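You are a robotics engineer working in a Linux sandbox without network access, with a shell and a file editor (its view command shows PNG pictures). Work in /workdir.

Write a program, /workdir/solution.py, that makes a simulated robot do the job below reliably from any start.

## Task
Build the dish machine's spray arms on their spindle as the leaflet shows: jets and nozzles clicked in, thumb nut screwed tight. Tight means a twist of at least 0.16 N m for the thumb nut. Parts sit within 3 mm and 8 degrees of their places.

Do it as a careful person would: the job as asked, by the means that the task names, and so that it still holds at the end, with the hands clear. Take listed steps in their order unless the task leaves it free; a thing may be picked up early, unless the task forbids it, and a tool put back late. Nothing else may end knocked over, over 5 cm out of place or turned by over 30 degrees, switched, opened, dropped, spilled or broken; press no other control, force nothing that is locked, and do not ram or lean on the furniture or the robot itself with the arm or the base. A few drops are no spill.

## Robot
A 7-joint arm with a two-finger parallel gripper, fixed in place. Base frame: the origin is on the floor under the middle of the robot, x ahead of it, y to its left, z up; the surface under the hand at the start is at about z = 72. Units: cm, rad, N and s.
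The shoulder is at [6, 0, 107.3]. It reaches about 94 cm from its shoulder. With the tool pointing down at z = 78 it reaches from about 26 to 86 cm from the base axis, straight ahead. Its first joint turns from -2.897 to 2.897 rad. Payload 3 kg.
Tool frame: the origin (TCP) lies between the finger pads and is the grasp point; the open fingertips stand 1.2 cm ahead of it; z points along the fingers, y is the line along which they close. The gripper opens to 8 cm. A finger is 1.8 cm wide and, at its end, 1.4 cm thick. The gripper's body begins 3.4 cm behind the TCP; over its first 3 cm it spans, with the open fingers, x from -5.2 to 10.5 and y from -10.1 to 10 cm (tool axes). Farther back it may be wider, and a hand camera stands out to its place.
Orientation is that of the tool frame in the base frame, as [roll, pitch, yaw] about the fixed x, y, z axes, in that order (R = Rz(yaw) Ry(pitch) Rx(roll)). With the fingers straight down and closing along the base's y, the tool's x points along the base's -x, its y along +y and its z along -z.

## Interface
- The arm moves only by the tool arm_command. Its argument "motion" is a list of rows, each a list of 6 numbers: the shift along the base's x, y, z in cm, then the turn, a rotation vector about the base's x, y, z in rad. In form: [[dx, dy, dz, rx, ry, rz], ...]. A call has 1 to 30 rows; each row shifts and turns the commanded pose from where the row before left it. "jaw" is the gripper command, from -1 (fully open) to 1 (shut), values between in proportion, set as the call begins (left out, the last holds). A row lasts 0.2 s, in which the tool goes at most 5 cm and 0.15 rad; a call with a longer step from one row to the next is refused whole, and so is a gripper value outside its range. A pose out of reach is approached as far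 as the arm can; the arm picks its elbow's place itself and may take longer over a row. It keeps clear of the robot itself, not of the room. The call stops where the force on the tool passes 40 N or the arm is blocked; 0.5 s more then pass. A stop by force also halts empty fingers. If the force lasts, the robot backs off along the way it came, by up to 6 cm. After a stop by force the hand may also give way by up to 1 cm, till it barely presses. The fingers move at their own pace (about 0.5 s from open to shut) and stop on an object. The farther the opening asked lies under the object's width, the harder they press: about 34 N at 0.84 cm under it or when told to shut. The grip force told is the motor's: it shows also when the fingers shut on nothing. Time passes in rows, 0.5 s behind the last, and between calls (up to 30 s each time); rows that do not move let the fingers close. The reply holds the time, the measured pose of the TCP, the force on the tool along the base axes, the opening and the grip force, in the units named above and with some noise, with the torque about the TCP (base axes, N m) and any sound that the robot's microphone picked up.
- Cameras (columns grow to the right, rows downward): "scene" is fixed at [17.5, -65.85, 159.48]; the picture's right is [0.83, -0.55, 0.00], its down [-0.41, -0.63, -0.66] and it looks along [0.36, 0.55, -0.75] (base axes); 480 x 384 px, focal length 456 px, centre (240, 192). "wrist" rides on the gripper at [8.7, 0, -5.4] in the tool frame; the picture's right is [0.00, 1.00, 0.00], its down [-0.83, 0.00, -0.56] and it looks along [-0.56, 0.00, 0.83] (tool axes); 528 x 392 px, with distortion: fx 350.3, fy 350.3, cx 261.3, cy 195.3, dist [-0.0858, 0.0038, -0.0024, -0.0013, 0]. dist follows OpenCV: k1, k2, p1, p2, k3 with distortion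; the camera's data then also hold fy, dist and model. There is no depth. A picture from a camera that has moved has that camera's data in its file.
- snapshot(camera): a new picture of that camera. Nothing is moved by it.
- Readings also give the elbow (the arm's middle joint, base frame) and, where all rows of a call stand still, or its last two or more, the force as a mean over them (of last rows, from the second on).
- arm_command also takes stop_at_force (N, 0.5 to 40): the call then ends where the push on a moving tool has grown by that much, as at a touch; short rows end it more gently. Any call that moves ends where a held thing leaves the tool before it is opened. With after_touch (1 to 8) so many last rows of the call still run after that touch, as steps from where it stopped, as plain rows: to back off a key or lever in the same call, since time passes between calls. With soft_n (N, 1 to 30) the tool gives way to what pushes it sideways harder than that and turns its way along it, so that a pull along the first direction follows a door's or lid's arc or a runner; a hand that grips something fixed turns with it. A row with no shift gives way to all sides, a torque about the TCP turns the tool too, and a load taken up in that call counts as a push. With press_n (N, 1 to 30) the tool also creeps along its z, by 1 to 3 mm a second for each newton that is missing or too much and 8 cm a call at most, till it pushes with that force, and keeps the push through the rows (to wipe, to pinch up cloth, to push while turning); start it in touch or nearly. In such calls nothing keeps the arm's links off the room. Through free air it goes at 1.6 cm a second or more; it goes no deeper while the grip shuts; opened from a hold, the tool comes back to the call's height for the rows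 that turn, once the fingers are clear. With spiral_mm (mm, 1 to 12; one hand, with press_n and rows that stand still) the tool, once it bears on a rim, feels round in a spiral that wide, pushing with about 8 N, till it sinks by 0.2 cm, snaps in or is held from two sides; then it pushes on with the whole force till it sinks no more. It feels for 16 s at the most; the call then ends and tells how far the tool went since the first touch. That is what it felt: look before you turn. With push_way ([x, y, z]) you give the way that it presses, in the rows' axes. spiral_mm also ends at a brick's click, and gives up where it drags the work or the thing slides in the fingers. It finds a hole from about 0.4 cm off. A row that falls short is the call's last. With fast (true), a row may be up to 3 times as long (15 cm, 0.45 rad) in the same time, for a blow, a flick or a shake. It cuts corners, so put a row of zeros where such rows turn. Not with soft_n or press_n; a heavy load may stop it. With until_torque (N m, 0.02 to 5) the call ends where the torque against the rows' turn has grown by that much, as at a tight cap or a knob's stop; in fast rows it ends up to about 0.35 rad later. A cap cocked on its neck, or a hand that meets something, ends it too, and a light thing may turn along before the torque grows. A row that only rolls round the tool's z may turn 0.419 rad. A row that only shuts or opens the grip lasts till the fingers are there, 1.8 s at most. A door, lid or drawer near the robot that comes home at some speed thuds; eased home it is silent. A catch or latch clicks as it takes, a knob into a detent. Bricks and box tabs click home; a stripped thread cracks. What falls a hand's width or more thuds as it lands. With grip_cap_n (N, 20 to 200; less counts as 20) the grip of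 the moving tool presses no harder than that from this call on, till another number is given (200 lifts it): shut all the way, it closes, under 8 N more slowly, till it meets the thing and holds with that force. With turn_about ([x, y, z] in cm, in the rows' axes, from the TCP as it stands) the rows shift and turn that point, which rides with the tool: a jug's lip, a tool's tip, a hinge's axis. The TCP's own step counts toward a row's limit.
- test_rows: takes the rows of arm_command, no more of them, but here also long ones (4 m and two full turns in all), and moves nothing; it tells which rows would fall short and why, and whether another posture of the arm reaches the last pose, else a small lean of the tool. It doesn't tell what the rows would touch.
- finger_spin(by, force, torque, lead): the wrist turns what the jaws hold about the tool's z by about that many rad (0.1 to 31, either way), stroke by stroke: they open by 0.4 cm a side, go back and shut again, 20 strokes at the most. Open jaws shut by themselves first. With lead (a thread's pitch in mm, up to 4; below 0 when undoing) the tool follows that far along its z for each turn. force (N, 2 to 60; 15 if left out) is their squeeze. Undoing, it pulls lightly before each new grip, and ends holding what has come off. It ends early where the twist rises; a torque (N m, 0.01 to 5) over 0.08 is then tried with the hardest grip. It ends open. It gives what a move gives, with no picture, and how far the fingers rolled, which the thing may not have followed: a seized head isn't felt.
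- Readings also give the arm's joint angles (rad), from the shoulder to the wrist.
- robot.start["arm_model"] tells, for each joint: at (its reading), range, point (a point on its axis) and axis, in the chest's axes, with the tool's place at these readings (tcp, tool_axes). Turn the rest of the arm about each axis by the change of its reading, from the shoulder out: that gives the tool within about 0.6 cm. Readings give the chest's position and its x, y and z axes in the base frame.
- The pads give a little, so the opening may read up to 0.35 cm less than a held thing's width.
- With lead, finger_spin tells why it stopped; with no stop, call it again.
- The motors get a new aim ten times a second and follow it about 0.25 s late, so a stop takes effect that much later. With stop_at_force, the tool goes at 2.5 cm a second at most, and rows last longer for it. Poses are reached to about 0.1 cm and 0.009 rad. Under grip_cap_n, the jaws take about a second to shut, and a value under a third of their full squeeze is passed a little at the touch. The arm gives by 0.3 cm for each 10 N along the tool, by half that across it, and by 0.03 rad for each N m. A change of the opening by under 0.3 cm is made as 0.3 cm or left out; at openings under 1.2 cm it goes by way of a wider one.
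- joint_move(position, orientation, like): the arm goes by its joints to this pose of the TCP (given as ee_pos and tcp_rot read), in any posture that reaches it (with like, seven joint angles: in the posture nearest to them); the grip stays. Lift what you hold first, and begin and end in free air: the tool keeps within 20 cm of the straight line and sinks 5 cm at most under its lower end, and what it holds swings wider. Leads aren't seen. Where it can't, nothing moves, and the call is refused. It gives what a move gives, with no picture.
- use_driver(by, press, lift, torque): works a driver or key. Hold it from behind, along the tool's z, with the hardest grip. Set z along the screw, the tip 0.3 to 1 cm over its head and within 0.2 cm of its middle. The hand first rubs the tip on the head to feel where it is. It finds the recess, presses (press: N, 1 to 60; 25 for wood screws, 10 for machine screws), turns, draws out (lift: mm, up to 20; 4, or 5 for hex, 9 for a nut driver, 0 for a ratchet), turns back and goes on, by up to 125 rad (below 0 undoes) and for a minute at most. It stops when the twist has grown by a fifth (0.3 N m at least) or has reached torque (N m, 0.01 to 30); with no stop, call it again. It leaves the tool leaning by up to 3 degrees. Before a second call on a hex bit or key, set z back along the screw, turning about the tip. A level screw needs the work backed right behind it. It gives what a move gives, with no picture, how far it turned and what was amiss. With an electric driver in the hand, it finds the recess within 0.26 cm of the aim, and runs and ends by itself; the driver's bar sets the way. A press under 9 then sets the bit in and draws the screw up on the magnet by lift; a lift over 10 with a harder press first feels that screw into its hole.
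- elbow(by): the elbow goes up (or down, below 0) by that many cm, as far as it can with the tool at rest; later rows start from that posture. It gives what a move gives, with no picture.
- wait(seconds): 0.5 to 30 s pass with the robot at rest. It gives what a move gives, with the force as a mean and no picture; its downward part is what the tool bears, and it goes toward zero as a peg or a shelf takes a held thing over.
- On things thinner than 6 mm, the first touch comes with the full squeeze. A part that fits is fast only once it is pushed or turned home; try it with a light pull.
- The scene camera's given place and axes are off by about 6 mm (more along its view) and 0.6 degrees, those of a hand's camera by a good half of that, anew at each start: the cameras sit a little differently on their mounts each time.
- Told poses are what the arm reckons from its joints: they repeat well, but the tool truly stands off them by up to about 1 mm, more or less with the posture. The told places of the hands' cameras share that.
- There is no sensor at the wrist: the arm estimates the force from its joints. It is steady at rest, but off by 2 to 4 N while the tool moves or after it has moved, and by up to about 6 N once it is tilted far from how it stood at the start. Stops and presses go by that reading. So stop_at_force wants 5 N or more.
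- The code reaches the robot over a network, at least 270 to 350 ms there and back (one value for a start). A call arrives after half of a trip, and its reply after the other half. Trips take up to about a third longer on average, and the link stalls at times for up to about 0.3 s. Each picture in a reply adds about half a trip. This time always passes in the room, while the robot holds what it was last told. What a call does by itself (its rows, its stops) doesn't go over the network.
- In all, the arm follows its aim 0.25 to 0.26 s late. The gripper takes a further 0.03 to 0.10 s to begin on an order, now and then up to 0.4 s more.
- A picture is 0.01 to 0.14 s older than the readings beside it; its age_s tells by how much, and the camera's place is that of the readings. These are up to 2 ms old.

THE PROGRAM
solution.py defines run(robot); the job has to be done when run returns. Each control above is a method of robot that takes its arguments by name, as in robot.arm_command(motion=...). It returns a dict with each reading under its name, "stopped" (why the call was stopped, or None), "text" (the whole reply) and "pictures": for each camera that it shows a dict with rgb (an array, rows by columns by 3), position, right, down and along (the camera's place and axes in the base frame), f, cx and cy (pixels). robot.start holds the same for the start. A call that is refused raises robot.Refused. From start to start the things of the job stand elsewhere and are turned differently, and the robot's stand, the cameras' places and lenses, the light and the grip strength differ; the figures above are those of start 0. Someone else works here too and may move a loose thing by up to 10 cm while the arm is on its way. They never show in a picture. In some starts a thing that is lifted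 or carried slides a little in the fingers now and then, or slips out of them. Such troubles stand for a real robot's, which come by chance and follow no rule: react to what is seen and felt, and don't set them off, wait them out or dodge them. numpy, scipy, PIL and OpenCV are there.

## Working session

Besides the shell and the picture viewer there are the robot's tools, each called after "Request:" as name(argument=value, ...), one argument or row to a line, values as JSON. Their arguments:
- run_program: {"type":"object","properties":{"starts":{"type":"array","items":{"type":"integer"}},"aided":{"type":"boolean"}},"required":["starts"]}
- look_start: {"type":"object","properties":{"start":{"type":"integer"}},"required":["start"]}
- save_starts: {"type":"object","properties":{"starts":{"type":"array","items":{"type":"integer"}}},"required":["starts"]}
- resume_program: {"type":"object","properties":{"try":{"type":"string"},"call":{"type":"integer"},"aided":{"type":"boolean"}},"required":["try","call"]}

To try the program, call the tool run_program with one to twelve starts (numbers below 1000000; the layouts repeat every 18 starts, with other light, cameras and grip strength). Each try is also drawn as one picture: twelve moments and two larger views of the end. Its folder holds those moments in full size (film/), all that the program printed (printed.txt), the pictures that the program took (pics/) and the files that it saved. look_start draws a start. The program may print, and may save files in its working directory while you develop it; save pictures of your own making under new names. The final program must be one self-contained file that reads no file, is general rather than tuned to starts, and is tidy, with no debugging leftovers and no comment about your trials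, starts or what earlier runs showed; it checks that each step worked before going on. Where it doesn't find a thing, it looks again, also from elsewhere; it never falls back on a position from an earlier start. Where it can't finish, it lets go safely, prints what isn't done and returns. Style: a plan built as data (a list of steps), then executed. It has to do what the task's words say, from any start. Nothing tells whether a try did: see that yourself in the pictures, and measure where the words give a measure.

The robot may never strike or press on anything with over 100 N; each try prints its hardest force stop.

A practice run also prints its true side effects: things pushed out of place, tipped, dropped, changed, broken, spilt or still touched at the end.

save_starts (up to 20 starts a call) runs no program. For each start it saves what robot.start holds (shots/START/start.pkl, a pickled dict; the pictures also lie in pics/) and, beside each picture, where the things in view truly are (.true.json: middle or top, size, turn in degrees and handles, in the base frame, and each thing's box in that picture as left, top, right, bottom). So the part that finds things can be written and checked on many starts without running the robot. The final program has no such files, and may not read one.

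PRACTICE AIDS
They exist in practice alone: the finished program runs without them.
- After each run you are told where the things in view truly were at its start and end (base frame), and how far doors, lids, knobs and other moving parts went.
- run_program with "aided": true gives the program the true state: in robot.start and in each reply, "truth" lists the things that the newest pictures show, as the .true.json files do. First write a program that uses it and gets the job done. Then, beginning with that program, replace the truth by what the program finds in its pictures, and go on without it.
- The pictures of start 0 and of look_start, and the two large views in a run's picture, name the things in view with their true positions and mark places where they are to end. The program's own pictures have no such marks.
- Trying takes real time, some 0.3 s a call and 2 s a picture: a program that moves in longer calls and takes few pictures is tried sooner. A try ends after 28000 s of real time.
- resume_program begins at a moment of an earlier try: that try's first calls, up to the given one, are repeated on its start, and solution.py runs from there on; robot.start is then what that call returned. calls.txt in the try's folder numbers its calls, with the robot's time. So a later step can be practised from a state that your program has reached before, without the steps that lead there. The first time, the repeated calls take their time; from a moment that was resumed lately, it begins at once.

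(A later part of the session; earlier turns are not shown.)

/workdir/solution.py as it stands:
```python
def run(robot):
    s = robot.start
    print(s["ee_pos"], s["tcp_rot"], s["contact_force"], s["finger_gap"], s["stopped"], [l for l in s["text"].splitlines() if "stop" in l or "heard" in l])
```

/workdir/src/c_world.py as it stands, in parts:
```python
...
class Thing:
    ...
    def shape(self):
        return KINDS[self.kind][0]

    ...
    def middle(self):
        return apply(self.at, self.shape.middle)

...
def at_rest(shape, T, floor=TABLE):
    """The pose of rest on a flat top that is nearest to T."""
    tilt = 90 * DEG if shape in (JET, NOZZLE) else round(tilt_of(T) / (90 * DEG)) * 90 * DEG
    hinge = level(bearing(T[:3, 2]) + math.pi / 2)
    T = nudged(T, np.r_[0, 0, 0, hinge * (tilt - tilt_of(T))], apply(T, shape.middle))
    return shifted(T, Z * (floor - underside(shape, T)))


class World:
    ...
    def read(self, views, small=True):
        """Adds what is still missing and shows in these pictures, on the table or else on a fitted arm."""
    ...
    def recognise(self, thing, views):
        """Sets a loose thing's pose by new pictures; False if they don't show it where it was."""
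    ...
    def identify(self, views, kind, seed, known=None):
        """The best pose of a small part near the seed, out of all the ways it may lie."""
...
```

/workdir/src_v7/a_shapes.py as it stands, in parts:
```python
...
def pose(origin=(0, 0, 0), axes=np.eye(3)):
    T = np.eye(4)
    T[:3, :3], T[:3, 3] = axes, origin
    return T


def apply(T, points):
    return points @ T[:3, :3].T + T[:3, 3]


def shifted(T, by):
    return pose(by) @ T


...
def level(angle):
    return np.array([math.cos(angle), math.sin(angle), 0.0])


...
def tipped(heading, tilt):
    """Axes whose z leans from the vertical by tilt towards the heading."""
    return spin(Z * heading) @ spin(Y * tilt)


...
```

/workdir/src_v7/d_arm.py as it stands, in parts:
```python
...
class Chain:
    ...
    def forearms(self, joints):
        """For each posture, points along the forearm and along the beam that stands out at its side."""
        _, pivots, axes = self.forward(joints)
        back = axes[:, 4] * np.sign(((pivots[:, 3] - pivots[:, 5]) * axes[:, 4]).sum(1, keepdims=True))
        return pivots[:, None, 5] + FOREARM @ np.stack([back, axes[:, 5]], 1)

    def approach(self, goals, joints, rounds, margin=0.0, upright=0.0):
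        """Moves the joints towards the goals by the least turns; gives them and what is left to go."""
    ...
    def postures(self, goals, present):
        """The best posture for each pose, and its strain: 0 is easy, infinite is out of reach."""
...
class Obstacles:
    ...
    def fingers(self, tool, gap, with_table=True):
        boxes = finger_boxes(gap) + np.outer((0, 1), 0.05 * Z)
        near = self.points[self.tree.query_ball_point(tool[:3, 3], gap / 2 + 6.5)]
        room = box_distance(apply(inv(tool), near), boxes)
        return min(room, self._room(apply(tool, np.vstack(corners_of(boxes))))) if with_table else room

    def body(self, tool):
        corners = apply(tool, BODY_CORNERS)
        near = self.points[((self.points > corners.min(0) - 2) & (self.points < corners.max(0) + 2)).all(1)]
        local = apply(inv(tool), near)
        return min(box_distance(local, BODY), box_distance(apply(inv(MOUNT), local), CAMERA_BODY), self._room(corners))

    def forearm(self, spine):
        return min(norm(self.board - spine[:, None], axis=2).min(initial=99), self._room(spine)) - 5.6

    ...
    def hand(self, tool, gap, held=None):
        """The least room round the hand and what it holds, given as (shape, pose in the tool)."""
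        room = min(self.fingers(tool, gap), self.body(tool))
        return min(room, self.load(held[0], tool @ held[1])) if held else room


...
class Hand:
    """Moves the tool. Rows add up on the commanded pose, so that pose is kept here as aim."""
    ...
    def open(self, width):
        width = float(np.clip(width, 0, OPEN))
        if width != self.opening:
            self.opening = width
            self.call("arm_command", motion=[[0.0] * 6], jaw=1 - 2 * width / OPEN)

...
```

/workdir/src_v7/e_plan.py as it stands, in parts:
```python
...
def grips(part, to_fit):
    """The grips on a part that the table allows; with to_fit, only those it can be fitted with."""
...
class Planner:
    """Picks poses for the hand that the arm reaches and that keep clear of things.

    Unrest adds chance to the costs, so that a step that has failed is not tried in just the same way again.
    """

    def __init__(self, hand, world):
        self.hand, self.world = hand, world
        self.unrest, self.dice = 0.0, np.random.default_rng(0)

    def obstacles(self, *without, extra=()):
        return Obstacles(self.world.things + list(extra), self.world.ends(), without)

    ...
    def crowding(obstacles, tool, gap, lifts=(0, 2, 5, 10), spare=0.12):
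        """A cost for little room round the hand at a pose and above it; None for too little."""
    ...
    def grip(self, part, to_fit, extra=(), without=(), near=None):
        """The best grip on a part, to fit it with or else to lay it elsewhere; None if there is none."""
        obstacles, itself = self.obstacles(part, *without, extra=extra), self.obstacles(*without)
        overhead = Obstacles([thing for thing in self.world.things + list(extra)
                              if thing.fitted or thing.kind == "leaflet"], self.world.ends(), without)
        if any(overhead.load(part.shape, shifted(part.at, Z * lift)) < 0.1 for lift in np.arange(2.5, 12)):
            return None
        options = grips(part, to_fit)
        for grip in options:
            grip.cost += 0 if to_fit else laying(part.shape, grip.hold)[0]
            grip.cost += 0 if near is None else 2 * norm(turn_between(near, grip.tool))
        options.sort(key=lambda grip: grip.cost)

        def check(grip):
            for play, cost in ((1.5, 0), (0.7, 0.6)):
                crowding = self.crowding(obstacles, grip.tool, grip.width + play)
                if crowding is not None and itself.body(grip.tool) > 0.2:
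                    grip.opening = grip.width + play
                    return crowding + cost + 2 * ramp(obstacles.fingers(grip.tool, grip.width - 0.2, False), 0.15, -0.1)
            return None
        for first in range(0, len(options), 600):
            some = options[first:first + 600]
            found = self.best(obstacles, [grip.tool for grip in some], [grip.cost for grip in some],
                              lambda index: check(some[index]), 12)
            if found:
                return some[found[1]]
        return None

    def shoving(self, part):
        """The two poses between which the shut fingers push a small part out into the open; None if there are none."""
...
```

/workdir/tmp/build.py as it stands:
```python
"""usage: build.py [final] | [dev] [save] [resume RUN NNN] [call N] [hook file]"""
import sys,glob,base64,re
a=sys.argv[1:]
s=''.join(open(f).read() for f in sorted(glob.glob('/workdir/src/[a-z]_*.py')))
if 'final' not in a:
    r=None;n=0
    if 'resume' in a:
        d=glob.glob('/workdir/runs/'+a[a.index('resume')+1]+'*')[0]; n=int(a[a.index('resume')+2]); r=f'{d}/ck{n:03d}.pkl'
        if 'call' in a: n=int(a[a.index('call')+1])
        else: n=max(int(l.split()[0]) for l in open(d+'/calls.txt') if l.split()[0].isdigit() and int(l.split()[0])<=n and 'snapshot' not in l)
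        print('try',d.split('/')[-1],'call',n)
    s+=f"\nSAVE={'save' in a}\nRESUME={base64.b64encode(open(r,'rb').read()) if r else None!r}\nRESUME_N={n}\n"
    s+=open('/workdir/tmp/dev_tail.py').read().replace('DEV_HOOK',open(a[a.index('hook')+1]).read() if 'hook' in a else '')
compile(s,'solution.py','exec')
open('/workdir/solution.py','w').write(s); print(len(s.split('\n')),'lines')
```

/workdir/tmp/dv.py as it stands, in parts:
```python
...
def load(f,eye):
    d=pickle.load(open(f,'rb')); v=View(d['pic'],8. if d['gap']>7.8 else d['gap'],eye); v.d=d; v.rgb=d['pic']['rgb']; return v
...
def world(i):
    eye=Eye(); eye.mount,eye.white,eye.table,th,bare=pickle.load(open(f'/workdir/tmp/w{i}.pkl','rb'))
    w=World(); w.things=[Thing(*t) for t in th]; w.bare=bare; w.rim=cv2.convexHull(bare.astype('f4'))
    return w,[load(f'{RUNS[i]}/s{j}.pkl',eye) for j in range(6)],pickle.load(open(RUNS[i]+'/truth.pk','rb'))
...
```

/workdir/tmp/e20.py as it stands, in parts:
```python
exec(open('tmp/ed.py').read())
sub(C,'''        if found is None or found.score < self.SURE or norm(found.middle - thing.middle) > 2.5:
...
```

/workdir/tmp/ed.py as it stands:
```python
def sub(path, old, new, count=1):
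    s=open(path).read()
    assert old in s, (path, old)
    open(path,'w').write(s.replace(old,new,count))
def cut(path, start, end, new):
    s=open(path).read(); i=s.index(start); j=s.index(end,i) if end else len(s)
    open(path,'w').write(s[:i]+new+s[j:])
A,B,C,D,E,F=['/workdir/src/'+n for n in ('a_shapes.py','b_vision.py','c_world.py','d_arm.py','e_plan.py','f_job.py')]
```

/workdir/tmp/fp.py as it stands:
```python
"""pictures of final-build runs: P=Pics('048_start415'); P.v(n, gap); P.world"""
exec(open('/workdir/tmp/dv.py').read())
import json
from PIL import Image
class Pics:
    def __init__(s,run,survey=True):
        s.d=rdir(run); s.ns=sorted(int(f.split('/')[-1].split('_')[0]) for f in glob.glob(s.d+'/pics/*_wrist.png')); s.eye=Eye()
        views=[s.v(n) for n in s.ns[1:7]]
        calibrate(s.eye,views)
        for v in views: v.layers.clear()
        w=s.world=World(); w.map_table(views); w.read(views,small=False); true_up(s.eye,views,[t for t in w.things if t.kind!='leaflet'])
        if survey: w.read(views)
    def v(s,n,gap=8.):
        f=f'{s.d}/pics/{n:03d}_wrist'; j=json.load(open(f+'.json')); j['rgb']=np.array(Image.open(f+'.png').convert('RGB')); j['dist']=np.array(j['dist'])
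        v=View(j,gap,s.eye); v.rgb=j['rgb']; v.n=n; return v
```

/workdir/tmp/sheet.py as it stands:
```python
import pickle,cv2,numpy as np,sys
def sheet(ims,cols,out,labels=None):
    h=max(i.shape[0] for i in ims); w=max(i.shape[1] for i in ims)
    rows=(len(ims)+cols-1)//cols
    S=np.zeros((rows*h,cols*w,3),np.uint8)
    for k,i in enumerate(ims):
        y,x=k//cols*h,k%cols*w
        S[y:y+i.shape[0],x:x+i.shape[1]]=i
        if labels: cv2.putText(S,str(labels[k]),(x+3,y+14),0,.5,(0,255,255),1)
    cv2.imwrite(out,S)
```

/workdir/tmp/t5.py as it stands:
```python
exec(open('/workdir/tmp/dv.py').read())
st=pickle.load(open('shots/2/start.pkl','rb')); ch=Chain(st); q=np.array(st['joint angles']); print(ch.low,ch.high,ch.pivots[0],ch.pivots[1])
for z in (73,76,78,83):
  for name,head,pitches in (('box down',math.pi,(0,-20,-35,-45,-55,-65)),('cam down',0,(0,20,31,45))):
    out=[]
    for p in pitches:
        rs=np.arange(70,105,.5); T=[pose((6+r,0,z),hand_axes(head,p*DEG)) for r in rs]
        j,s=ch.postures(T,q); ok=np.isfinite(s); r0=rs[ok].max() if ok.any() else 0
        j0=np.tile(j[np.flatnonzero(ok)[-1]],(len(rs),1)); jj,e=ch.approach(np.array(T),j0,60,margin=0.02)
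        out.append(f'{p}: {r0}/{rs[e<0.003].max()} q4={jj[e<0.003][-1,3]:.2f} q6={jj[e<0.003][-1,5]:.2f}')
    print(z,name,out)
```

```bash
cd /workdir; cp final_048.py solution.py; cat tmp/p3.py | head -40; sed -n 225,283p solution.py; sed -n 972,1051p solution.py
```

```text
exec(open('/workdir/tmp/dv.py').read())
class R: pass
def setup(run,n,lay):
    st,eye=ck(run,n); r=R(); r.start=pickle.load(open(f'/workdir/shots/{lay}/start.pkl','rb')); h=Hand(r); return st,h,Planner(h,st['world'])
def why(pl,held,arm,reach):
    w=pl.world; ob=pl.obstacles(); below=pl.obstacles(arm,*w.riders(arm))
    tools=[mouth(arm,reach)@pose(axes=spin(Z*t))@inv(held.hold) for t in ROUND]
    st=pl.hand.chain.postures(tools,pl.hand.joints)[1]
    hv=pl.hand.chain.postures([shifted(hovering(t),up*Z) for up in (0,HIGHER) for t in tools],pl.hand.joints)[1].reshape(2,-1).max(0)
    s=''
    for t,a,b in zip(tools,st,hv):
        gap=held.width+.8; sunk=shifted(t,-Z*TIPPING*abs(reach)); landed=shifted(landing(t,arm,reach),.8*Z)
        if a==np.inf: c='.'
        elif b==np.inf: c=','
        elif below.body(sunk)<.15: c='b'
        elif below.fingers(sunk,gap)<.1: c='f'
        elif ob.hand(hovering(t),gap,(NOZZLE,held.hold))<.25: c='h'
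        elif ob.body(landed)<.2: c='l'
        elif below.body(shifted(landed,-Z*TIPPING*abs(reach)))<.15: c='L'
        elif pl.crowding(ob,shifted(t,.3*Z),gap,(0,2,5),-.3) is None: c='c'
        else: c='O'
        s+=c
    return s
if __name__=='__main__':
  for run,lay,line,kind,reach in (('036_start199',1,730,'rinse arm',-11),('036_start199',1,944,'rinse arm',-5.5),('036_start207',9,451,'wash arm',-6.5),('035_start198',0,822,'rinse arm',-5.5)):
    import re
    n=max(int(m) for m in re.findall(r'#(\d+)',''.join(open(rdir(run)+'/log.txt').readlines()[:line])))
    st,h,pl=setup(run,n,lay); w=pl.world; arm=w.one(kind)
    print(run,reach,[round(a.heading/DEG) for a in w.arms()],[round(a.heading/DEG) for a in st['ghosts']],w.one('spindle').at[:2,3])
    for p,o in ((-75,(-1.15,0,.8)),(-80,(-1.05,0,.72)),(-86,(-1.03,0,.65))):
        print('  ',p,why(pl,Grip(None,None,pose(o,hand_axes(0,p*DEG).T),1.44),arm,reach))
                           for side in (1, -1) for ends in side * np.array([stops[:2], stops[1:]])],
                         *[Mark.circle(mouth, np.array([x, 0, seat])) for x in sockets],
                         band=(0, height), width=2 * hub)
        self.sockets, self.seat, self.bar, self.mouth = sockets, seat, bar, mouth
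        self.pivot = np.array([hub - 0.5, 0, height / 2])
        self.socket = Shape(Mark.circle(mouth, 0 * Z), Mark([(x * X + side * bar / 2 * Y, X, side * Y)
                                                             for x in np.linspace(-1.5, 1.5, 6) for side in (1, -1)]))


JET = Shape(Lathe([(0.39, -1.0), (0.52, -0.82), (0.52, 0), (1.025, 0), (1.03, 1.1), (0.6, 1.61)]),
            Mark.circle(0.275, 1.61 * Z), band=(0, 1.1), width=2.1)
NOZZLE = Shape(Lathe([(0.28, -0.79), (0.38, -0.63), (0.385, 0), (0.72, 0), (0.72, 1.12), (0.39, 1.52)], step=0.16),
               Mark.circle(0.135, 1.53 * Z), band=(0, 1.12), width=1.46)
BEARING, SPACER, WASHER = ring(1.8, 1.0), ring(1.4, 2.2), ring(1.5, 0.4)
NUT = Shape(Lathe([(0.92, 0), (0.92, 0.4), (1.68, 0.4), (1.68, 1.6)], bore=0.45), band=(0.4, 1.6), width=3.4)
WASH_ARM = SprayArm(15, 3.0, 1.8, 2.4, 2.4, (6.5, 12.5), 0.6)
RINSE_ARM = SprayArm(13, 2.0, 1.4, 1.8, 2.0, (5.5, 11.0), 0.46)
BOSS, SHOULDER, TIP = 3.5, 11.5, 12.7
SPINDLE = Shape(Lathe([(5, 0), (5, 0.5), (2.2, 0.5), (2.2, BOSS), (0.6, BOSS), (0.6, SHOULDER),
                       (0.4, SHOULDER), (0.4, TIP)], step=0.35))
BOLTS = Shape(*[Lathe([(0.52, 0.5), (0.52, 0.9)], at=3.7 * level((k + 0.5) * math.pi / 2)) for k in range(4)])
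RACK = Shape(Block((-10, -5.5, 0), (10, 5.5, 2.0)))
LEAFLET = Shape(Block((0, -21, 0), (0.3, 21, 29.7), 1.0, pose((0, 0, 0.45), spin(Y * 30.5 * DEG))),
                Block((0.3, -21, 0), (19.3, 21, 0.4), 1.5))
LEAFLET_FOOT = Shape(Block((0, -21, 0), (3, 21, 1)))

# Each kind of thing: its shape, the colour it is found by, and how many there are.
KINDS = {
    "spindle": (SPINDLE, "grey", 1),
    "leaflet": (LEAFLET, "grey", 1),
    "rack": (RACK, "grey", 2),
    "wash arm": (WASH_ARM, "grey", 1),
    "rinse arm": (RINSE_ARM, "grey", 1),
    "bearing": (BEARING, "green", 1),
    "red jet": (JET, "red", 2),
    "blue jet": (JET, "blue", 2),
    "washer": (WASHER, "orange", 1),
    "nozzle": (NOZZLE, "brass", 4),
    "spacer": (SPACER, "black", 1),
    "nut": (NUT, "grey", 1),
}


# ------------------------------------------------------------------ vision

MOUNT = pose((8.655, 0, -5.32), np.c_[Y, np.cross(unit((-0.562, 0, 0.827)), Y), unit((-0.562, 0, 0.827))])

# One finger in the tool frame, with y counted from the face of its pad.
FINGER = [((-0.9, 0, -0.58), (0.9, 1.45, 1.15)),
          ((-0.95, 0.75, -1.5), (0.95, 2.3, -0.58)),
          ((-1.05, 1.2, -3.4), (1.05, 2.75, -1.5))]
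PAD_EDGES = [((0.88, 0.925, -0.4), (0.88, 0.92, 0.85), Y),
             ((0.5, 0.77, -0.6), (-0.7, 0.77, -0.6), Y),
             ((0.82, 0.3, 1.0), (0.82, 0.75, 1.01), Z),
             ((-0.88, 0.2, -0.54), (-0.88, 0.6, -0.55), -X)]

# Hue and least saturation in the plane of log(red / green) and log(blue / green).
PAINTS = {"red": (-4 * DEG, 0.4), "orange": (-54 * DEG, 0.42), "brass": (-74 * DEG, 0.3),
          "green": (-136 * DEG, 0.35), "blue": (135 * DEG, 0.42)}


class Chain:
    """The arm's joints, for many postures at once."""

    def __init__(self, start):
        model, chest = start["arm_model"], np.array(start["chest position"])
        self.rest, (self.low, self.high) = np.array(model["at"]), np.array(model["range"]).T
        self.pivots, self.axes = np.array(model["point"]) + chest, unit(model["axis"])
        left, _, right = np.linalg.svd(np.array(model["tool_axes"]).T)
        self.tool = pose(model["tcp"] + chest, left @ right)
        self.cross = np.array([np.cross(np.eye(3), axis) for axis in self.axes])

    def forward(self, joints):
        """The tool's poses, and the pivots and axes of the joints."""
        T = np.tile(np.eye(4), (len(joints), 1, 1))
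        pivots, axes = [], []
        turns = (joints - self.rest).T[..., None, None]
        for turn, pivot, axis, cross in zip(turns, self.pivots, self.axes, self.cross):
            pivots.append(T[:, :3, :3] @ pivot + T[:, :3, 3])
            axes.append(T[:, :3, :3] @ axis)
            T[:, :3, :3] = T[:, :3, :3] @ (np.eye(3) + np.sin(turn) * cross + (1 - np.cos(turn)) * cross @ cross)
            T[:, :3, 3] = pivots[-1] - T[:, :3, :3] @ pivot
        return T @ self.tool, np.stack(pivots, 1), np.stack(axes, 1)

    def forearms(self, joints):
        """For each posture, points along the forearm and along the beam that stands out at its side."""
        _, pivots, axes = self.forward(joints)
        back = axes[:, 4] * np.sign(((pivots[:, 3] - pivots[:, 5]) * axes[:, 4]).sum(1, keepdims=True))
        return pivots[:, None, 5] + FOREARM @ np.stack([back, axes[:, 5]], 1)

    def approach(self, goals, joints, rounds, margin=0.0, upright=0.0):
        """Moves the joints towards the goals by the least turns; gives them and what is left to go."""
        low, high = self.low + margin, self.high - margin
        for count in range(rounds + 1):
            tools, pivots, axes = self.forward(joints)
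            error = np.c_[(goals[:, :3, 3] - tools[:, :3, 3]) / 40,
                          Rotation.from_matrix(goals[:, :3, :3] @ tools[:, :3, :3].transpose(0, 2, 1)).as_rotvec()]
            if count == rounds:
                return joints, norm(error, axis=1)
            slopes = np.concatenate([np.cross(axes, tools[:, None, :3, 3] - pivots) / 40, axes], 2)
            wish = -joints * np.eye(7)[2] * upright * (count < rounds - 8)
            error -= np.einsum("nij,ni->nj", slopes, wish)
            free = np.ones(joints.shape)
            for _ in range(2):
                some = slopes * free[..., None]
                pull = np.linalg.solve(some.transpose(0, 2, 1) @ some + 1e-3 * np.eye(6), error[..., None])
                step = (some @ pull)[..., 0] + wish
                free[((joints <= low) & (step < 0)) | ((joints >= high) & (step > 0))] = 0
            joints = np.clip(joints + step * np.minimum(1, 0.35 / (abs(step).max(1, keepdims=True) + 1e-9)), low, high)

    def postures(self, goals, present):
        """The best posture for each pose, and its strain: 0 is easy, infinite is out of reach."""
        goals = np.asarray(goals)
        wrists = goals[:, :3, 3] - 21 * goals[:, :3, 2]
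        base = np.arctan2(wrists[:, 1], wrists[:, 0])
        heading = np.arctan2(-goals[:, 0, 1], goals[:, 1, 1])
        seeds = [np.tile(present, (len(goals), 1))]
        for swing, lap in ((0, 0), (0, 1), (1.9, 0), (-1.9, 0)):
            roll = wrap(base - heading - 0.75 * swing + 0.8) - 0.8
            roll = roll - lap * np.sign(roll + 0.8) * 2 * math.pi
            seeds.append(np.column_stack(np.broadcast_arrays(base, 0.5, 0, 1.8, swing, 1.0, roll)))
        seeds = np.clip(np.concatenate(seeds), self.low, self.high)
        joints, error = self.approach(np.tile(goals, (5, 1, 1)), seeds, 32, margin=0.12, upright=0.3)
        room = np.minimum(joints - self.low, self.high - joints)
        strain = (ramp(room, 0.5, 0.1).sum(1) + 2 * ramp(joints[:, 3], 1.1, 0.6) + 2 * ramp(abs(joints[:, 2]), 0.2, 1.4)
                  + ramp(joints[:, 5], 0.5, 0.1))
        strain = np.where((error < 0.004) & (joints[:, 3] > 0.6) & (abs(joints[:, 2]) < 1.3), strain, np.inf)
        effort = strain + 0.15 * norm(joints - present, axis=1)
        best = effort.reshape(5, -1).argmin(0) * len(goals) + np.arange(len(goals))
        return joints[best], strain[best]


# The gripper's body, the camera and the last links, as boxes in the tool frame or the camera's.
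BODY = np.array([((-2.1, -10.2, -6.4), (2.1, 10.2, -3.4)), ((-3.2, -10.2, -10.6), (3.2, 10.2, -6.4)),
                 ((-5.2, -1.8, -8.2), (-2, 1.8, -4.2)), ((2, -1.5, -10), (8.5, 1.5, -6.8)),
                 ((-4.6, -9, -16), (4.6, 4.6, -10.6)), ((-5.2, -5.2, -29), (5.2, 5.2, -16))])
CAMERA_BODY = np.array([((-1.5, -1.4, -2.7), (1.5, 1.4, 0.1))])
BODY_CORNERS = np.vstack([*corners_of(BODY), apply(MOUNT, corners_of(CAMERA_BODY)[0])])
```

```bash
cd /workdir; export OMP_NUM_THREADS=1 OPENBLAS_NUM_THREADS=1; cat > tmp/t7.py <<'E'
exec(open('/workdir/tmp/dv.py').read())
class R: pass
def setup(lay):
    w,V,T=world(lay); r=R(); r.start=pickle.load(open(f'/workdir/shots/{lay}/start.pkl','rb')); h=Hand(r); pl=Planner(h,w)
    w.things=[t for t in w.things if t.kind in('spindle','rack','leaflet')]
    return w,pl
def lying(kind,xy,head):
    sh=KINDS[kind][0]; ax=tipped(head,90*DEG if sh in(JET,NOZZLE) else 0)
    return Thing(kind,at_rest(sh,pose(np.r_[xy[:2],73]-ax@sh.middle,ax)))
def foot(lay):
    w,pl=setup(lay); L=w.one('leaflet'); out=f'lay {lay} foot at {L.at[:2,3]} '
    for kind in ('nozzle','red jet','washer','nut'):
        out+='\n  '+kind.ljust(8)
        for y in (-16,0,16):
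            for hd in (range(0,360,45) if KINDS[kind][0] in (JET,NOZZLE) else (0,)):
                p=lying(kind,apply(L.at,np.array([-3,y,0])),L.heading+hd*DEG)
                p.at=shifted(p.at,-L.at[:3,0]*apply(inv(L.at)@p.at,p.shape.skin)[:,0].max())
                w.things.append(p); g=pl.grip(p,False); s='G' if g else 's' if pl.shoving(p) else '.'; w.things.pop(); out+=s
            out+=' '
    return out
if __name__=='__main__':
    import multiprocessing as mp
    cv2.setNumThreads(1)
    with mp.Pool(2) as p:
        for s in p.imap(foot,[int(a) for a in sys.argv[1:]]): print(s,flush=True)
E
python - <<'E'
exec(open('/workdir/tmp/dv.py').read())
for i in range(18):
    w,V,T=world(i); L=w.one('leaflet'); print(i,L.at[:2,3].round(),round(L.heading/DEG),w.one('spindle').at[:2,3].round(),end=' | ')
E
time timeout 560 python tmp/t7.py 9 2
```

```text
0 [86. -2.] 2 [66. -6.] | 1 [ 50. -72.] -46 [ 39. -55.] | 2 [86. -4.] -3 [ 67. -11.] | 3 [ 81. -29.] 0 [ 61. -16.] | 4 [82. -5.] -1 [61. -6.] | 5 [ 84. -19.] 1 [ 66. -16.] | 6 [69. 59.] 46 [55. 46.] | 7 [ 59. -60.] -46 [ 43. -51.] | 8 [ 82. -10.] 3 [67. -1.] | 9 [63. 65.] 43 [51. 50.] | 10 [70. 52.] 44 [58. 43.] | 11 [95.  2.] -4 [77. -6.] | 12 [87. 16.] 0 [67. 14.] | 13 [60. 68.] 45 [51. 50.] | 14 [ 81. -14.] -1 [61. -6.] | 15 [86. -4.] 3 [66. -6.] | 16 [ 93. -20.] 0 [ 72. -16.] | 17 [69. 60.] 49 [51. 50.] | lay 9 foot at [63.437 65.086] 
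  nozzle  GGGGGGGG ........ ........ 
  red jet GGGGGGGG ........ .G..G..G 
  washer  G . G 
  nut     G . G 
lay 2 foot at [85.953 -3.674] 
  nozzle  GG.GGG.G GGGGGGGG GGGGGGGG 
  red jet GGGGGGGG GGGGGGGG GGGGGGGG 
  washer  . G G 
  nut     G G G 
real	1m43.451s
user	2m55.780s
sys	0m0.142s
```

```bash
cd /workdir; export OMP_NUM_THREADS=1 OPENBLAS_NUM_THREADS=1; python tmp/t5.py; cat > tmp/t8.py <<'E'
exec(open('/workdir/tmp/t7.py').read().split("if __name__")[0])
def far(kind):
    w,pl=setup(2); out=kind
    for r in (80,82,84,85,86,87,88,89):
        out+=f'\n  {r} '
        for hd in (range(0,360,45) if KINDS[kind][0] in (JET,NOZZLE) else (0,)):
            p=lying(kind,np.array([6,0,0])+r*level(-35*DEG),(hd-35)*DEG)
            w.things.append(p); g=pl.grip(p,False); s='G' if g else 's' if pl.shoving(p) else '.'; w.things.pop(); out+=s
    return out
if __name__=='__main__':
    import multiprocessing as mp
    cv2.setNumThreads(1)
    with mp.Pool(2) as p:
        for s in p.imap(far,['nozzle','red jet','washer','nut']): print(s,flush=True)
E
time timeout 500 python tmp/t8.py
```

```text
[-2.862 -1.728 -2.862  0.105 -2.862 -0.576 -3.648] [2.862 1.728 2.862 3.037 2.862 3.124 2.077] [  6.01   0.   107.3 ] [  6.01   0.   107.3 ]
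73 box down ['0: 79.0/79.5 q4=0.47 q6=1.17', '-20: 84.5/85.0 q4=0.53 q6=0.73', '-35: 87.0/87.5 q4=0.47 q6=0.43', '-45: 87.5/88.0 q4=0.47 q6=0.21', '-55: 87.0/87.5 q4=0.53 q6=-0.05', '-65: 84.5/85.5 q4=0.72 q6=-0.38']
73 cam down ['0: 79.0/79.5 q4=0.47 q6=1.17', '20: 84.5/85.0 q4=0.53 q6=0.73', '31: 86.5/87.0 q4=0.47 q6=0.52', '45: 87.5/88.0 q4=0.47 q6=0.21']
76 box down ['0: 79.5/80.0 q4=0.47 q6=1.21', '-20: 85.5/85.5 q4=0.63 q6=0.73', '-35: 88.0/88.0 q4=0.66 q6=0.38', '-45: 88.5/89.0 q4=0.55 q6=0.21', '-55: 88.5/88.5 q4=0.65 q6=-0.07', '-65: 87.0/87.5 q4=0.58 q6=-0.27']
76 cam down ['0: 79.5/80.0 q4=0.47 q6=1.21', '20: 85.5/85.5 q4=0.63 q6=0.73', '31: 87.5/87.5 q4=0.66 q6=0.48', '45: 88.5/89.0 q4=0.55 q6=0.21']
78 box down ['0: 80.0/80.0 q4=0.63 q6=1.17', '-20: 85.5/86.0 q4=0.59 q6=0.78', '-35: 88.5/89.0 q4=0.47 q6=0.50', '-45: 89.5/89.5 q4=0.61 q6=0.21', '-55: 89.0/89.5 q4=0.57 q6=0.00', '-65: 88.0/88.5 q4=0.52 q6=-0.21']
78 cam down ['0: 80.0/80.0 q4=0.62 q6=1.17', '20: 85.5/86.0 q4=0.59 q6=0.78', '31: 88.0/88.0 q4=0.65 q6=0.51', '45: 89.5/89.5 q4=0.61 q6=0.21']
83 box down ['0: 80.0/80.5 q4=0.60 q6=1.25', '-20: 86.5/86.5 q4=0.67 q6=0.81', '-35: 89.5/90.0 q4=0.47 q6=0.58', '-45: 90.5/91.0 q4=0.52 q6=0.33', '-55: 91.0/91.0 q4=0.62 q6=0.05', '-65: 90.0/90.5 q4=0.47 q6=-0.11']
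83 cam down ['0: 80.0/80.5 q4=0.60 q6=1.25', '20: 86.5/86.5 q4=0.67 q6=0.81', '31: 89.0/89.0 q4=0.64 q6=0.58', '45: 90.5/91.0 q4=0.52 q6=0.33']
nozzle
  80 GGGGGGGG
  82 GGGGGGGG
  84 GGGGGGGG
  85 GGGGGGGG
  86 GGGGGGGG
  87 GGGGGGGG
  88 GGGGGGGG
  89 ........
red jet
  80 GGGGGGGG
  82 GGGGGGGG
  84 GGGGGGGG
  85 GGGGGGGG
  86 GGGGGGGG
  87 GGGGGGGG
  88 GGGGGGGG
  89 ........
washer
  80 G
  82 G
  84 G
  85 G
  86 G
  87 G
  88 G
  89 .
nut
  80 G
  82 G
  84 G
  85 G
  86 G
  87 G
  88 G
  89 .
real	1m21.131s
user	2m39.577s
sys	0m0.105s
```

```bash
cd /workdir; export OMP_NUM_THREADS=1 OPENBLAS_NUM_THREADS=1; cat > tmp/t9.py <<'E'
exec(open('/workdir/tmp/t7.py').read().split("if __name__")[0])
def reasons(a):
    lay,kind,y,hd=a
    w,pl=setup(lay); L=w.one('leaflet')
    p=lying(kind,apply(L.at,np.array([-3,y,0])),L.heading+hd*DEG)
    p.at=shifted(p.at,-L.at[:3,0]*apply(inv(L.at)@p.at,p.shape.skin)[:,0].max()); w.things.append(p)
    ob=pl.obstacles(p); G=grips(p,False); tools=np.array([g.tool for g in G]); ch=pl.hand.chain
    j,s=ch.postures(tools,pl.hand.joints); ok=np.isfinite(s); rise=ch.approach(pose(5*Z)@tools,j,8,margin=0.08)[1]<=0.003
    fa=ch.forearms(j); rows=[]
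    for i in np.flatnonzero(ok&rise):
        rows.append((ob.forearm(fa[i]),min(ob.body(shifted(tools[i],Z*l)) for l in(0,2,5,10)),min(ob.fingers(shifted(tools[i],Z*l),G[i].width+.7,False) for l in (0,2,5,10)),G[i].cost))
    rows=np.array(rows).reshape(-1,4); good=rows[(rows[:,0]>1.2)&(rows[:,1]>.2)]
    return f'{a} r={norm(p.middle[:2]-(6,0)):.1f} n={len(G)} reach {ok.sum()} rise {(ok&rise).sum()} forearm+body ok {len(good)} best fingers {np.sort(good[:,2])[-3:].round(2)} overhead {min(ob.load(p.shape,shifted(p.at,Z*l)) for l in np.arange(2.5,12)):.2f}'
if __name__=='__main__':
    import multiprocessing as mp
    cv2.setNumThreads(1)
    with mp.Pool(2) as p:
        for s in p.imap(reasons,[(9,'nozzle',0,h) for h in (0,45,90,180)]+[(9,'nozzle',16,h) for h in (0,90)]+[(9,'red jet',0,0),(9,'washer',0,0),(2,'nozzle',-16,90),(2,'washer',-16,0)]): print(s,flush=True)
E
time timeout 500 python tmp/t9.py
```

```text
(9, 'nozzle', 0, 0) r=85.7 n=1112 reach 87 rise 87 forearm+body ok 0 best fingers [] overhead 0.96
(9, 'nozzle', 0, 45) r=85.7 n=1112 reach 94 rise 94 forearm+body ok 0 best fingers [] overhead 1.07
(9, 'nozzle', 0, 90) r=86.1 n=1112 reach 84 rise 84 forearm+body ok 0 best fingers [] overhead 1.08
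(9, 'nozzle', 0, 180) r=85.7 n=1112 reach 93 rise 93 forearm+body ok 0 best fingers [] overhead 0.98
(9, 'nozzle', 16, 0) r=88.6 n=1112 reach 0 rise 0 forearm+body ok 0 best fingers [] overhead 1.00
(9, 'nozzle', 16, 90) r=89.0 n=1112 reach 0 rise 0 forearm+body ok 0 best fingers [] overhead 1.10
(9, 'red jet', 0, 0) r=85.5 n=1746 reach 177 rise 177 forearm+body ok 0 best fingers [] overhead 1.01
(9, 'washer', 0, 0) r=85.3 n=288 reach 31 rise 31 forearm+body ok 0 best fingers [] overhead 0.89
(2, 'nozzle', -16, 90) r=80.9 n=1112 reach 370 rise 370 forearm+body ok 35 best fingers [0.05 0.09 0.12] overhead 1.03
(2, 'washer', -16, 0) r=80.1 n=288 reach 107 rise 107 forearm+body ok 7 best fingers [-0.14 -0.06  0.03] overhead 0.91
real	0m9.160s
user	0m17.437s
sys	0m0.160s
```

```bash
cd /workdir; cat runs/048_start421/printed.txt; sed -n '612,684p' runs/048_start423/calls.txt | tr '\n' ';' | sed 's/ s arm_command//g'; grep -c "fallen out" runs/04[2458]_*/printed.txt runs/04[24]_*/log.txt 2>/dev/null | grep -v ":0"; grep -c "did not click" runs/04[2458]_*/printed.txt runs/04[24]_*/log.txt 2>/dev/null | grep -v ":0"; python - <<'E'
import cv2,numpy as np
ims=[]
for n in (670,687,690,692,722,736):
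    im=cv2.imread(f'/workdir/runs/048_start423/pics/{n}_wrist.png'); im=cv2.resize(im[130:370,140:390],None,fx=2,fy=2,interpolation=cv2.INTER_CUBIC); cv2.putText(im,str(n),(4,16),0,.6,(0,0,255),2); ims.append(im)
cv2.imwrite('/workdir/tmp/o.png',np.vstack([np.hstack(ims[:3]),np.hstack(ims[3:])]))
E
```

```text
Hitch: the nozzle has fallen out of its socket
Hitch: the nozzle did not click in
The spray arms are built.
612 1222.3;613 1224.0;614 1225.5;615 1226.7;616 1229.0;617 1229.3 s snapshot;618 1231.5;619 1232.8;620 1234.0;621 1235.2;622 1236.5;623 1237.7;624 1239.0;625 1240.2;626 1241.5;627 1242.8;628 1244.1;629 1245.8;630 1247.8;631 1250.5;632 1252.0;633 1253.6;634 1254.0 s snapshot;635 1260.3;636 1261.6;637 1262.0 s snapshot;638 1264.4;639 1264.8 s snapshot;640 1268.1;641 1269.6 s elbow;642 1271.1;643 1272.4;644 1274.1;645 1276.5;646 1277.8;647 1279.1;648 1280.3;649 1281.6;650 1282.8;651 1286.3;652 1287.6;653 1288.8;654 1290.1;655 1291.4;656 1292.6;657 1293.9;658 1295.2;659 1296.4;660 1297.7;661 1298.9;662 1300.2;663 1301.9;664 1303.6;665 1306.0;666 1307.5;667 1308.8;668 1309.2 s snapshot;669 1311.6;670 1313.1;671 1316.0;672 1317.3;673 1318.5;674 1319.8;675 1321.1;676 1322.4;677 1323.7;678 1324.9;679 1326.4;680 1327.6;681 1329.9;682 1330.2 s snapshot;683 1333.9;684 1335.3;runs/042_start305/printed.txt:1
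runs/048_start421/printed.txt:1
runs/048_start423/printed.txt:1
runs/042_start305/log.txt:4
runs/048_start412/printed.txt:1
runs/048_start421/printed.txt:1
runs/048_start423/printed.txt:1
```

View /workdir/tmp/o.png

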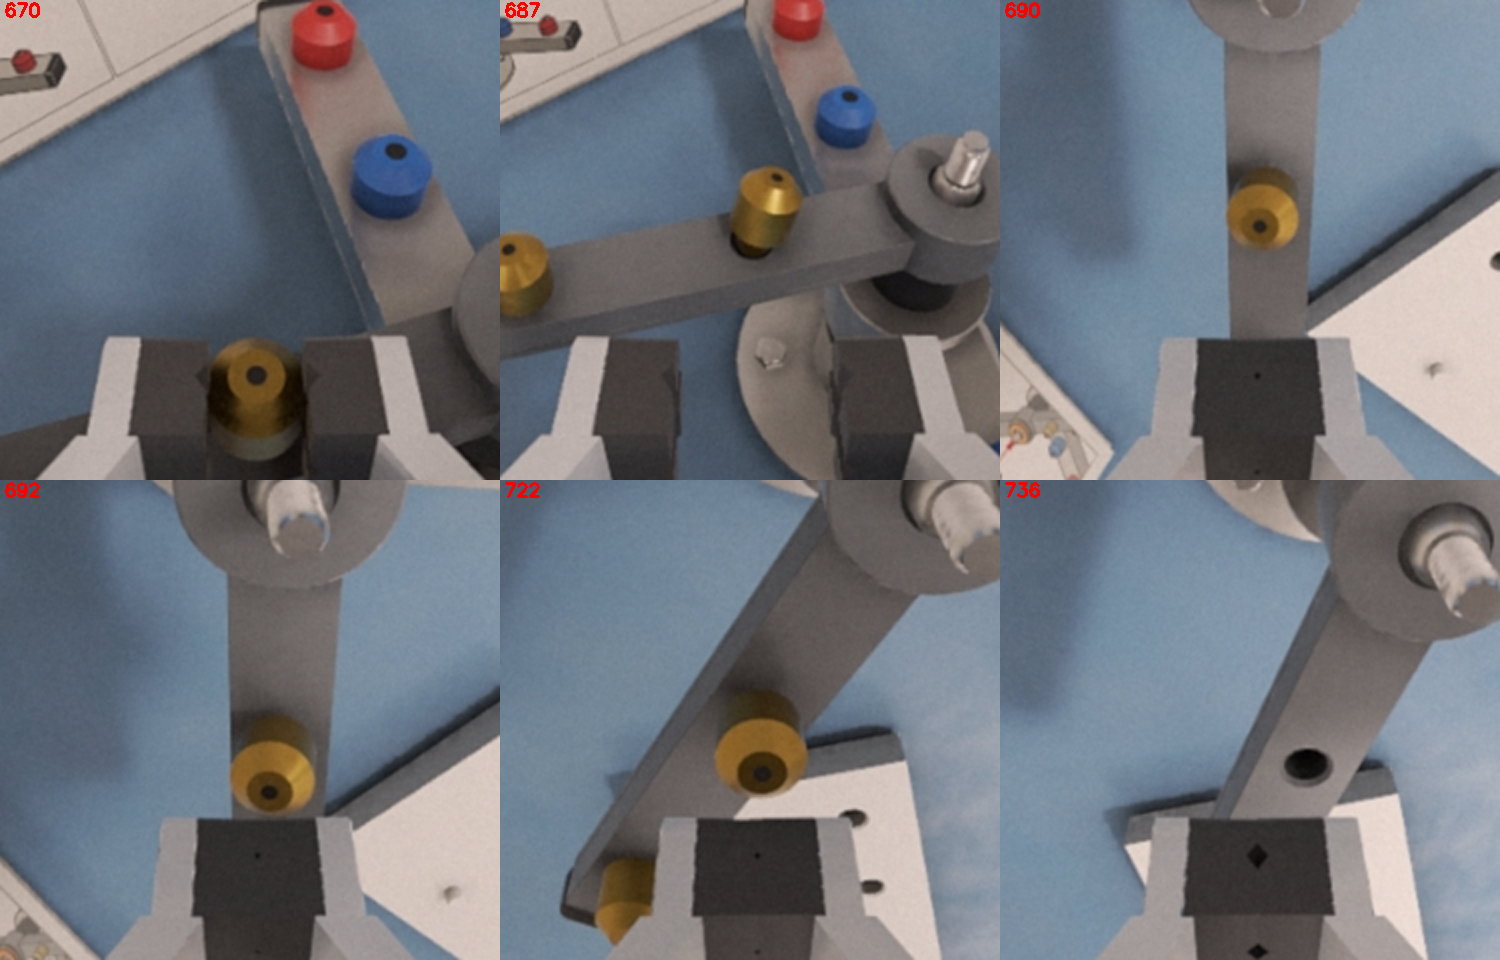

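```bash
cd /workdir; grep -h -n -i "straighten\|press_home\|clicked_in" runs/042_start305/log.txt | cut -c1-170 | head -40; grep -c "straighten" runs/03[5-9]_*/log.txt runs/04[0-4]_*/log.txt | grep -v ":0" | tr '\n' ' '; grep -c "press_home" runs/03[5-9]_*/log.txt runs/04[0-4]_*/log.txt | grep -v ":0" | tr '\n' ' '
```

```text
359:    = clicked_in True in=0.99 lean r-0 t-0 s=0.93 TRUTH  (0.3s)
422:    = clicked_in True in=1.01 lean r0 t1 s=0.95 TRUTH  (0.3s)
488:    = clicked_in True in=1.00 lean r-1 t0 s=0.94 TRUTH  (0.2s)
590:    = clicked_in True in=0.99 lean r-0 t0 s=0.93 TRUTH  (0.2s)
743:    !! HITCH clicked_in the nozzle has fallen out of its socket
818:    = clicked_in False in=0.32 lean r-5 t-4 s=0.79 TRUTH  (0.3s)
819:  > press_home nozzle@[52.79 44.79 83.36] tilt=6 s=0.79 5.5
825:      = clicked_in False in=0.12 lean r-2 t-5 s=0.78 TRUTH  (0.4s)
830:      = clicked_in False in=0.13 lean r-2 t-5 s=0.80 TRUTH  (0.3s)
846:      = clicked_in True in=0.70 lean r2 t-0 s=0.87 TRUTH  (1.0s)
911:    = clicked_in True in=0.69 lean r-2 t-1 s=0.93 TRUTH  (0.3s)
973:    = clicked_in True in=0.74 lean r-0 t-0 s=0.94 TRUTH  (0.3s)
1108:    = clicked_in False in=0.54 lean r-0 t-1 s=0.81 TRUTH  (0.3s)
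1109:  > press_home nozzle@[46.39 52.36 83.14] tilt=1 s=0.81 -5.5
1115:      = clicked_in False in=0.26 lean r2 t0 s=0.81 TRUTH  (0.4s)
1120:      = clicked_in False in=0.23 lean r4 t0 s=0.80 TRUTH  (0.4s)
1131:      = clicked_in True in=0.66 lean r-1 t-1 s=0.86 TRUTH  (0.4s)
runs/035_start202/log.txt:3 runs/037_start215/log.txt:3 runs/040_start212/log.txt:6 runs/035_start202/log.txt:8 runs/036_start203/log.txt:4 runs/036_start204/log.txt:4 runs/037_start208/log.txt:4 runs/037_start213/log.txt:4 runs/037_start215/log.txt:4 runs/039_start200/log.txt:4 runs/039_start201/log.txt:8 runs/040_start211/log.txt:25 runs/040_start212/log.txt:11 runs/041_start211/log.txt:4 runs/042_start300/log.txt:1 runs/042_start304/log.txt:2 runs/042_start305/log.txt:2 runs/044_start312/log.txt:1 runs/044_start316/log.txt:1 
```

```bash
cd /workdir; export OMP_NUM_THREADS=1 OPENBLAS_NUM_THREADS=1; cat > tmp/e21.py <<'E'
exec(open('tmp/ed.py').read())
sub(E,'''                crowding = self.crowding(obstacles, grip.tool, grip.width + play)
''','''                crowding = self.crowding(obstacles, grip.tool, grip.width + play, spare=spare)
''')
sub(E,'''        options.sort(key=lambda grip: grip.cost)
''','''        options.sort(key=lambda grip: grip.cost)
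        spare = max(0.12 - 0.25 * self.unrest, -0.15)
''')
sub(E,'''    Unrest adds chance to the costs, so that a step that has failed is not tried in just the same way again.
''','''    Unrest adds chance to the costs and lets the fingers pass closer by things, so that a step that has failed
    is not tried in just the same way again.
''')
E
python tmp/e21.py; sed -i 's/    w.things=\[t for t in w.things if t.kind in(.spindle.,.rack.,.leaflet.)\]/&; pl.unrest=float(os.environ.get("UN",0))/' tmp/t7.py; UN=1.5 timeout 560 python tmp/t7.py 9 2 6 12; python - <<'E'
exec(open('/workdir/tmp/fp.py').read())
P=Pics('048_start415',False); w=P.world; c=np.array([55.9,-9,73.6])
t=w.identify([P.v(711),P.v(713)],'nut',c); w.things.append(t)
for g in ([715,717,719],[737],[749,752,756],[760],[760,762],[780]):
    print(g,w.recognise(t,[P.v(n,8. if n not in(737,760,762,780) else 4.9) for n in g]),(t.middle-c).round(2),round(t.score,2))
# the same pictures with the nut's place supposed elsewhere on the bare table
for off in ((4,0,0),(0,4,0),(-4,0,0),(0,-4,0)):
    u=Thing('nut',shifted(t.at,np.array(off)),0.6); V=[P.v(n) for n in (715,717,719)]; f=w.identify(V,'nut',u.middle,u.at)
    print(off,w.recognise(u,V),f and round(f.score,2))
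E
```

```text
lay 9 foot at [63.437 65.086] 
  nozzle  GGGGGGGG ........ ........ 
  red jet GGGGGGGG ........ GG..GG.G 
  washer  G . G 
  nut     G . G 
lay 2 foot at [85.953 -3.674] 
  nozzle  GGGGGGGG GGGGGGGG GGGGGGGG 
  red jet GGGGGGGG GGGGGGGG GGGGGGGG 
  washer  G G G 
  nut     G G G 
lay 6 foot at [69.296 58.727] 
  nozzle  GG.GGG.G ........ GGGGGGGG 
  red jet GGGGGGGG ........ GGGGGGGG 
  washer  G . G 
  nut     G G G 
lay 12 foot at [87.011 16.36 ] 
  nozzle  GGGGGGGG GGGGGGGG GGGGGGGG 
  red jet GGGGGGGG GGGGGGGG GGGGGGGG 
  washer  G G G 
  nut     G G G 
[715, 717, 719] True [-0.01 -0.04 -0.02] 0.62
[737] True [-0.03  0.22  0.09] 0.62
[749, 752, 756] True [-0.05 -0.05 -0.03] 0.62
[760] True [-0.05  0.2   0.08] 0.62
[760, 762] True [-0.04  0.22  0.33] 0.62
[780] True [-0.06  0.23  0.08] 0.62
(4, 0, 0) False 0.04
(0, 4, 0) False 0.06
(-4, 0, 0) False 0.05
(0, -4, 0) False 0.1
```

```bash
cd /workdir; python tmp/build.py final; python tmp/undef.py | grep -v "unused local"; awk 'length>120' solution.py | wc -l; rm -rf src_v8; cp -r src src_v8; cp solution.py final_055.py; diff final_048.py solution.py
```

```text
2415 lines
unused globals {'run'}
unused methods []
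long lines []
0
723c723
<     SURE, CLEAR = 0.45, 0.66
---
>     FAINT, SURE, CLEAR = 0.3, 0.45, 0.66
842c842
<             if apart and thing.score > (0.3 if lenient else self.SURE) and len(self.all(kind)) < count:
---
>             if apart and thing.score > (self.FAINT if lenient else self.SURE) and len(self.all(kind)) < count:
884c884,887
<         if found is None or found.score < self.SURE or norm(found.middle - thing.middle) > 2.5:
---
>         shift = np.inf if found is None else norm(found.middle - thing.middle)
>         # The nut mirrors what is round it, so a faint likeness will do where it has been seen well before.
>         known = thing.kind == "nut" and thing.score > self.SURE and shift < 1
>         if shift > 2.5 or found.score < (self.FAINT if known else self.SURE):
886c889
<         thing.at, thing.score = found.at, found.score
---
>         thing.at, thing.score = found.at, max(found.score, thing.score)
1467c1470,1471
<     Unrest adds chance to the costs, so that a step that has failed is not tried in just the same way again.
---
>     Unrest adds chance to the costs and lets the fingers pass closer by things, so that a step that has failed
>     is not tried in just the same way again.
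1521a1526
>         spare = max(0.12 - 0.25 * self.unrest, -0.15)
1525c1530
<                 crowding = self.crowding(obstacles, grip.tool, grip.width + play)
---
>                 crowding = self.crowding(obstacles, grip.tool, grip.width + play, spare=spare)
```

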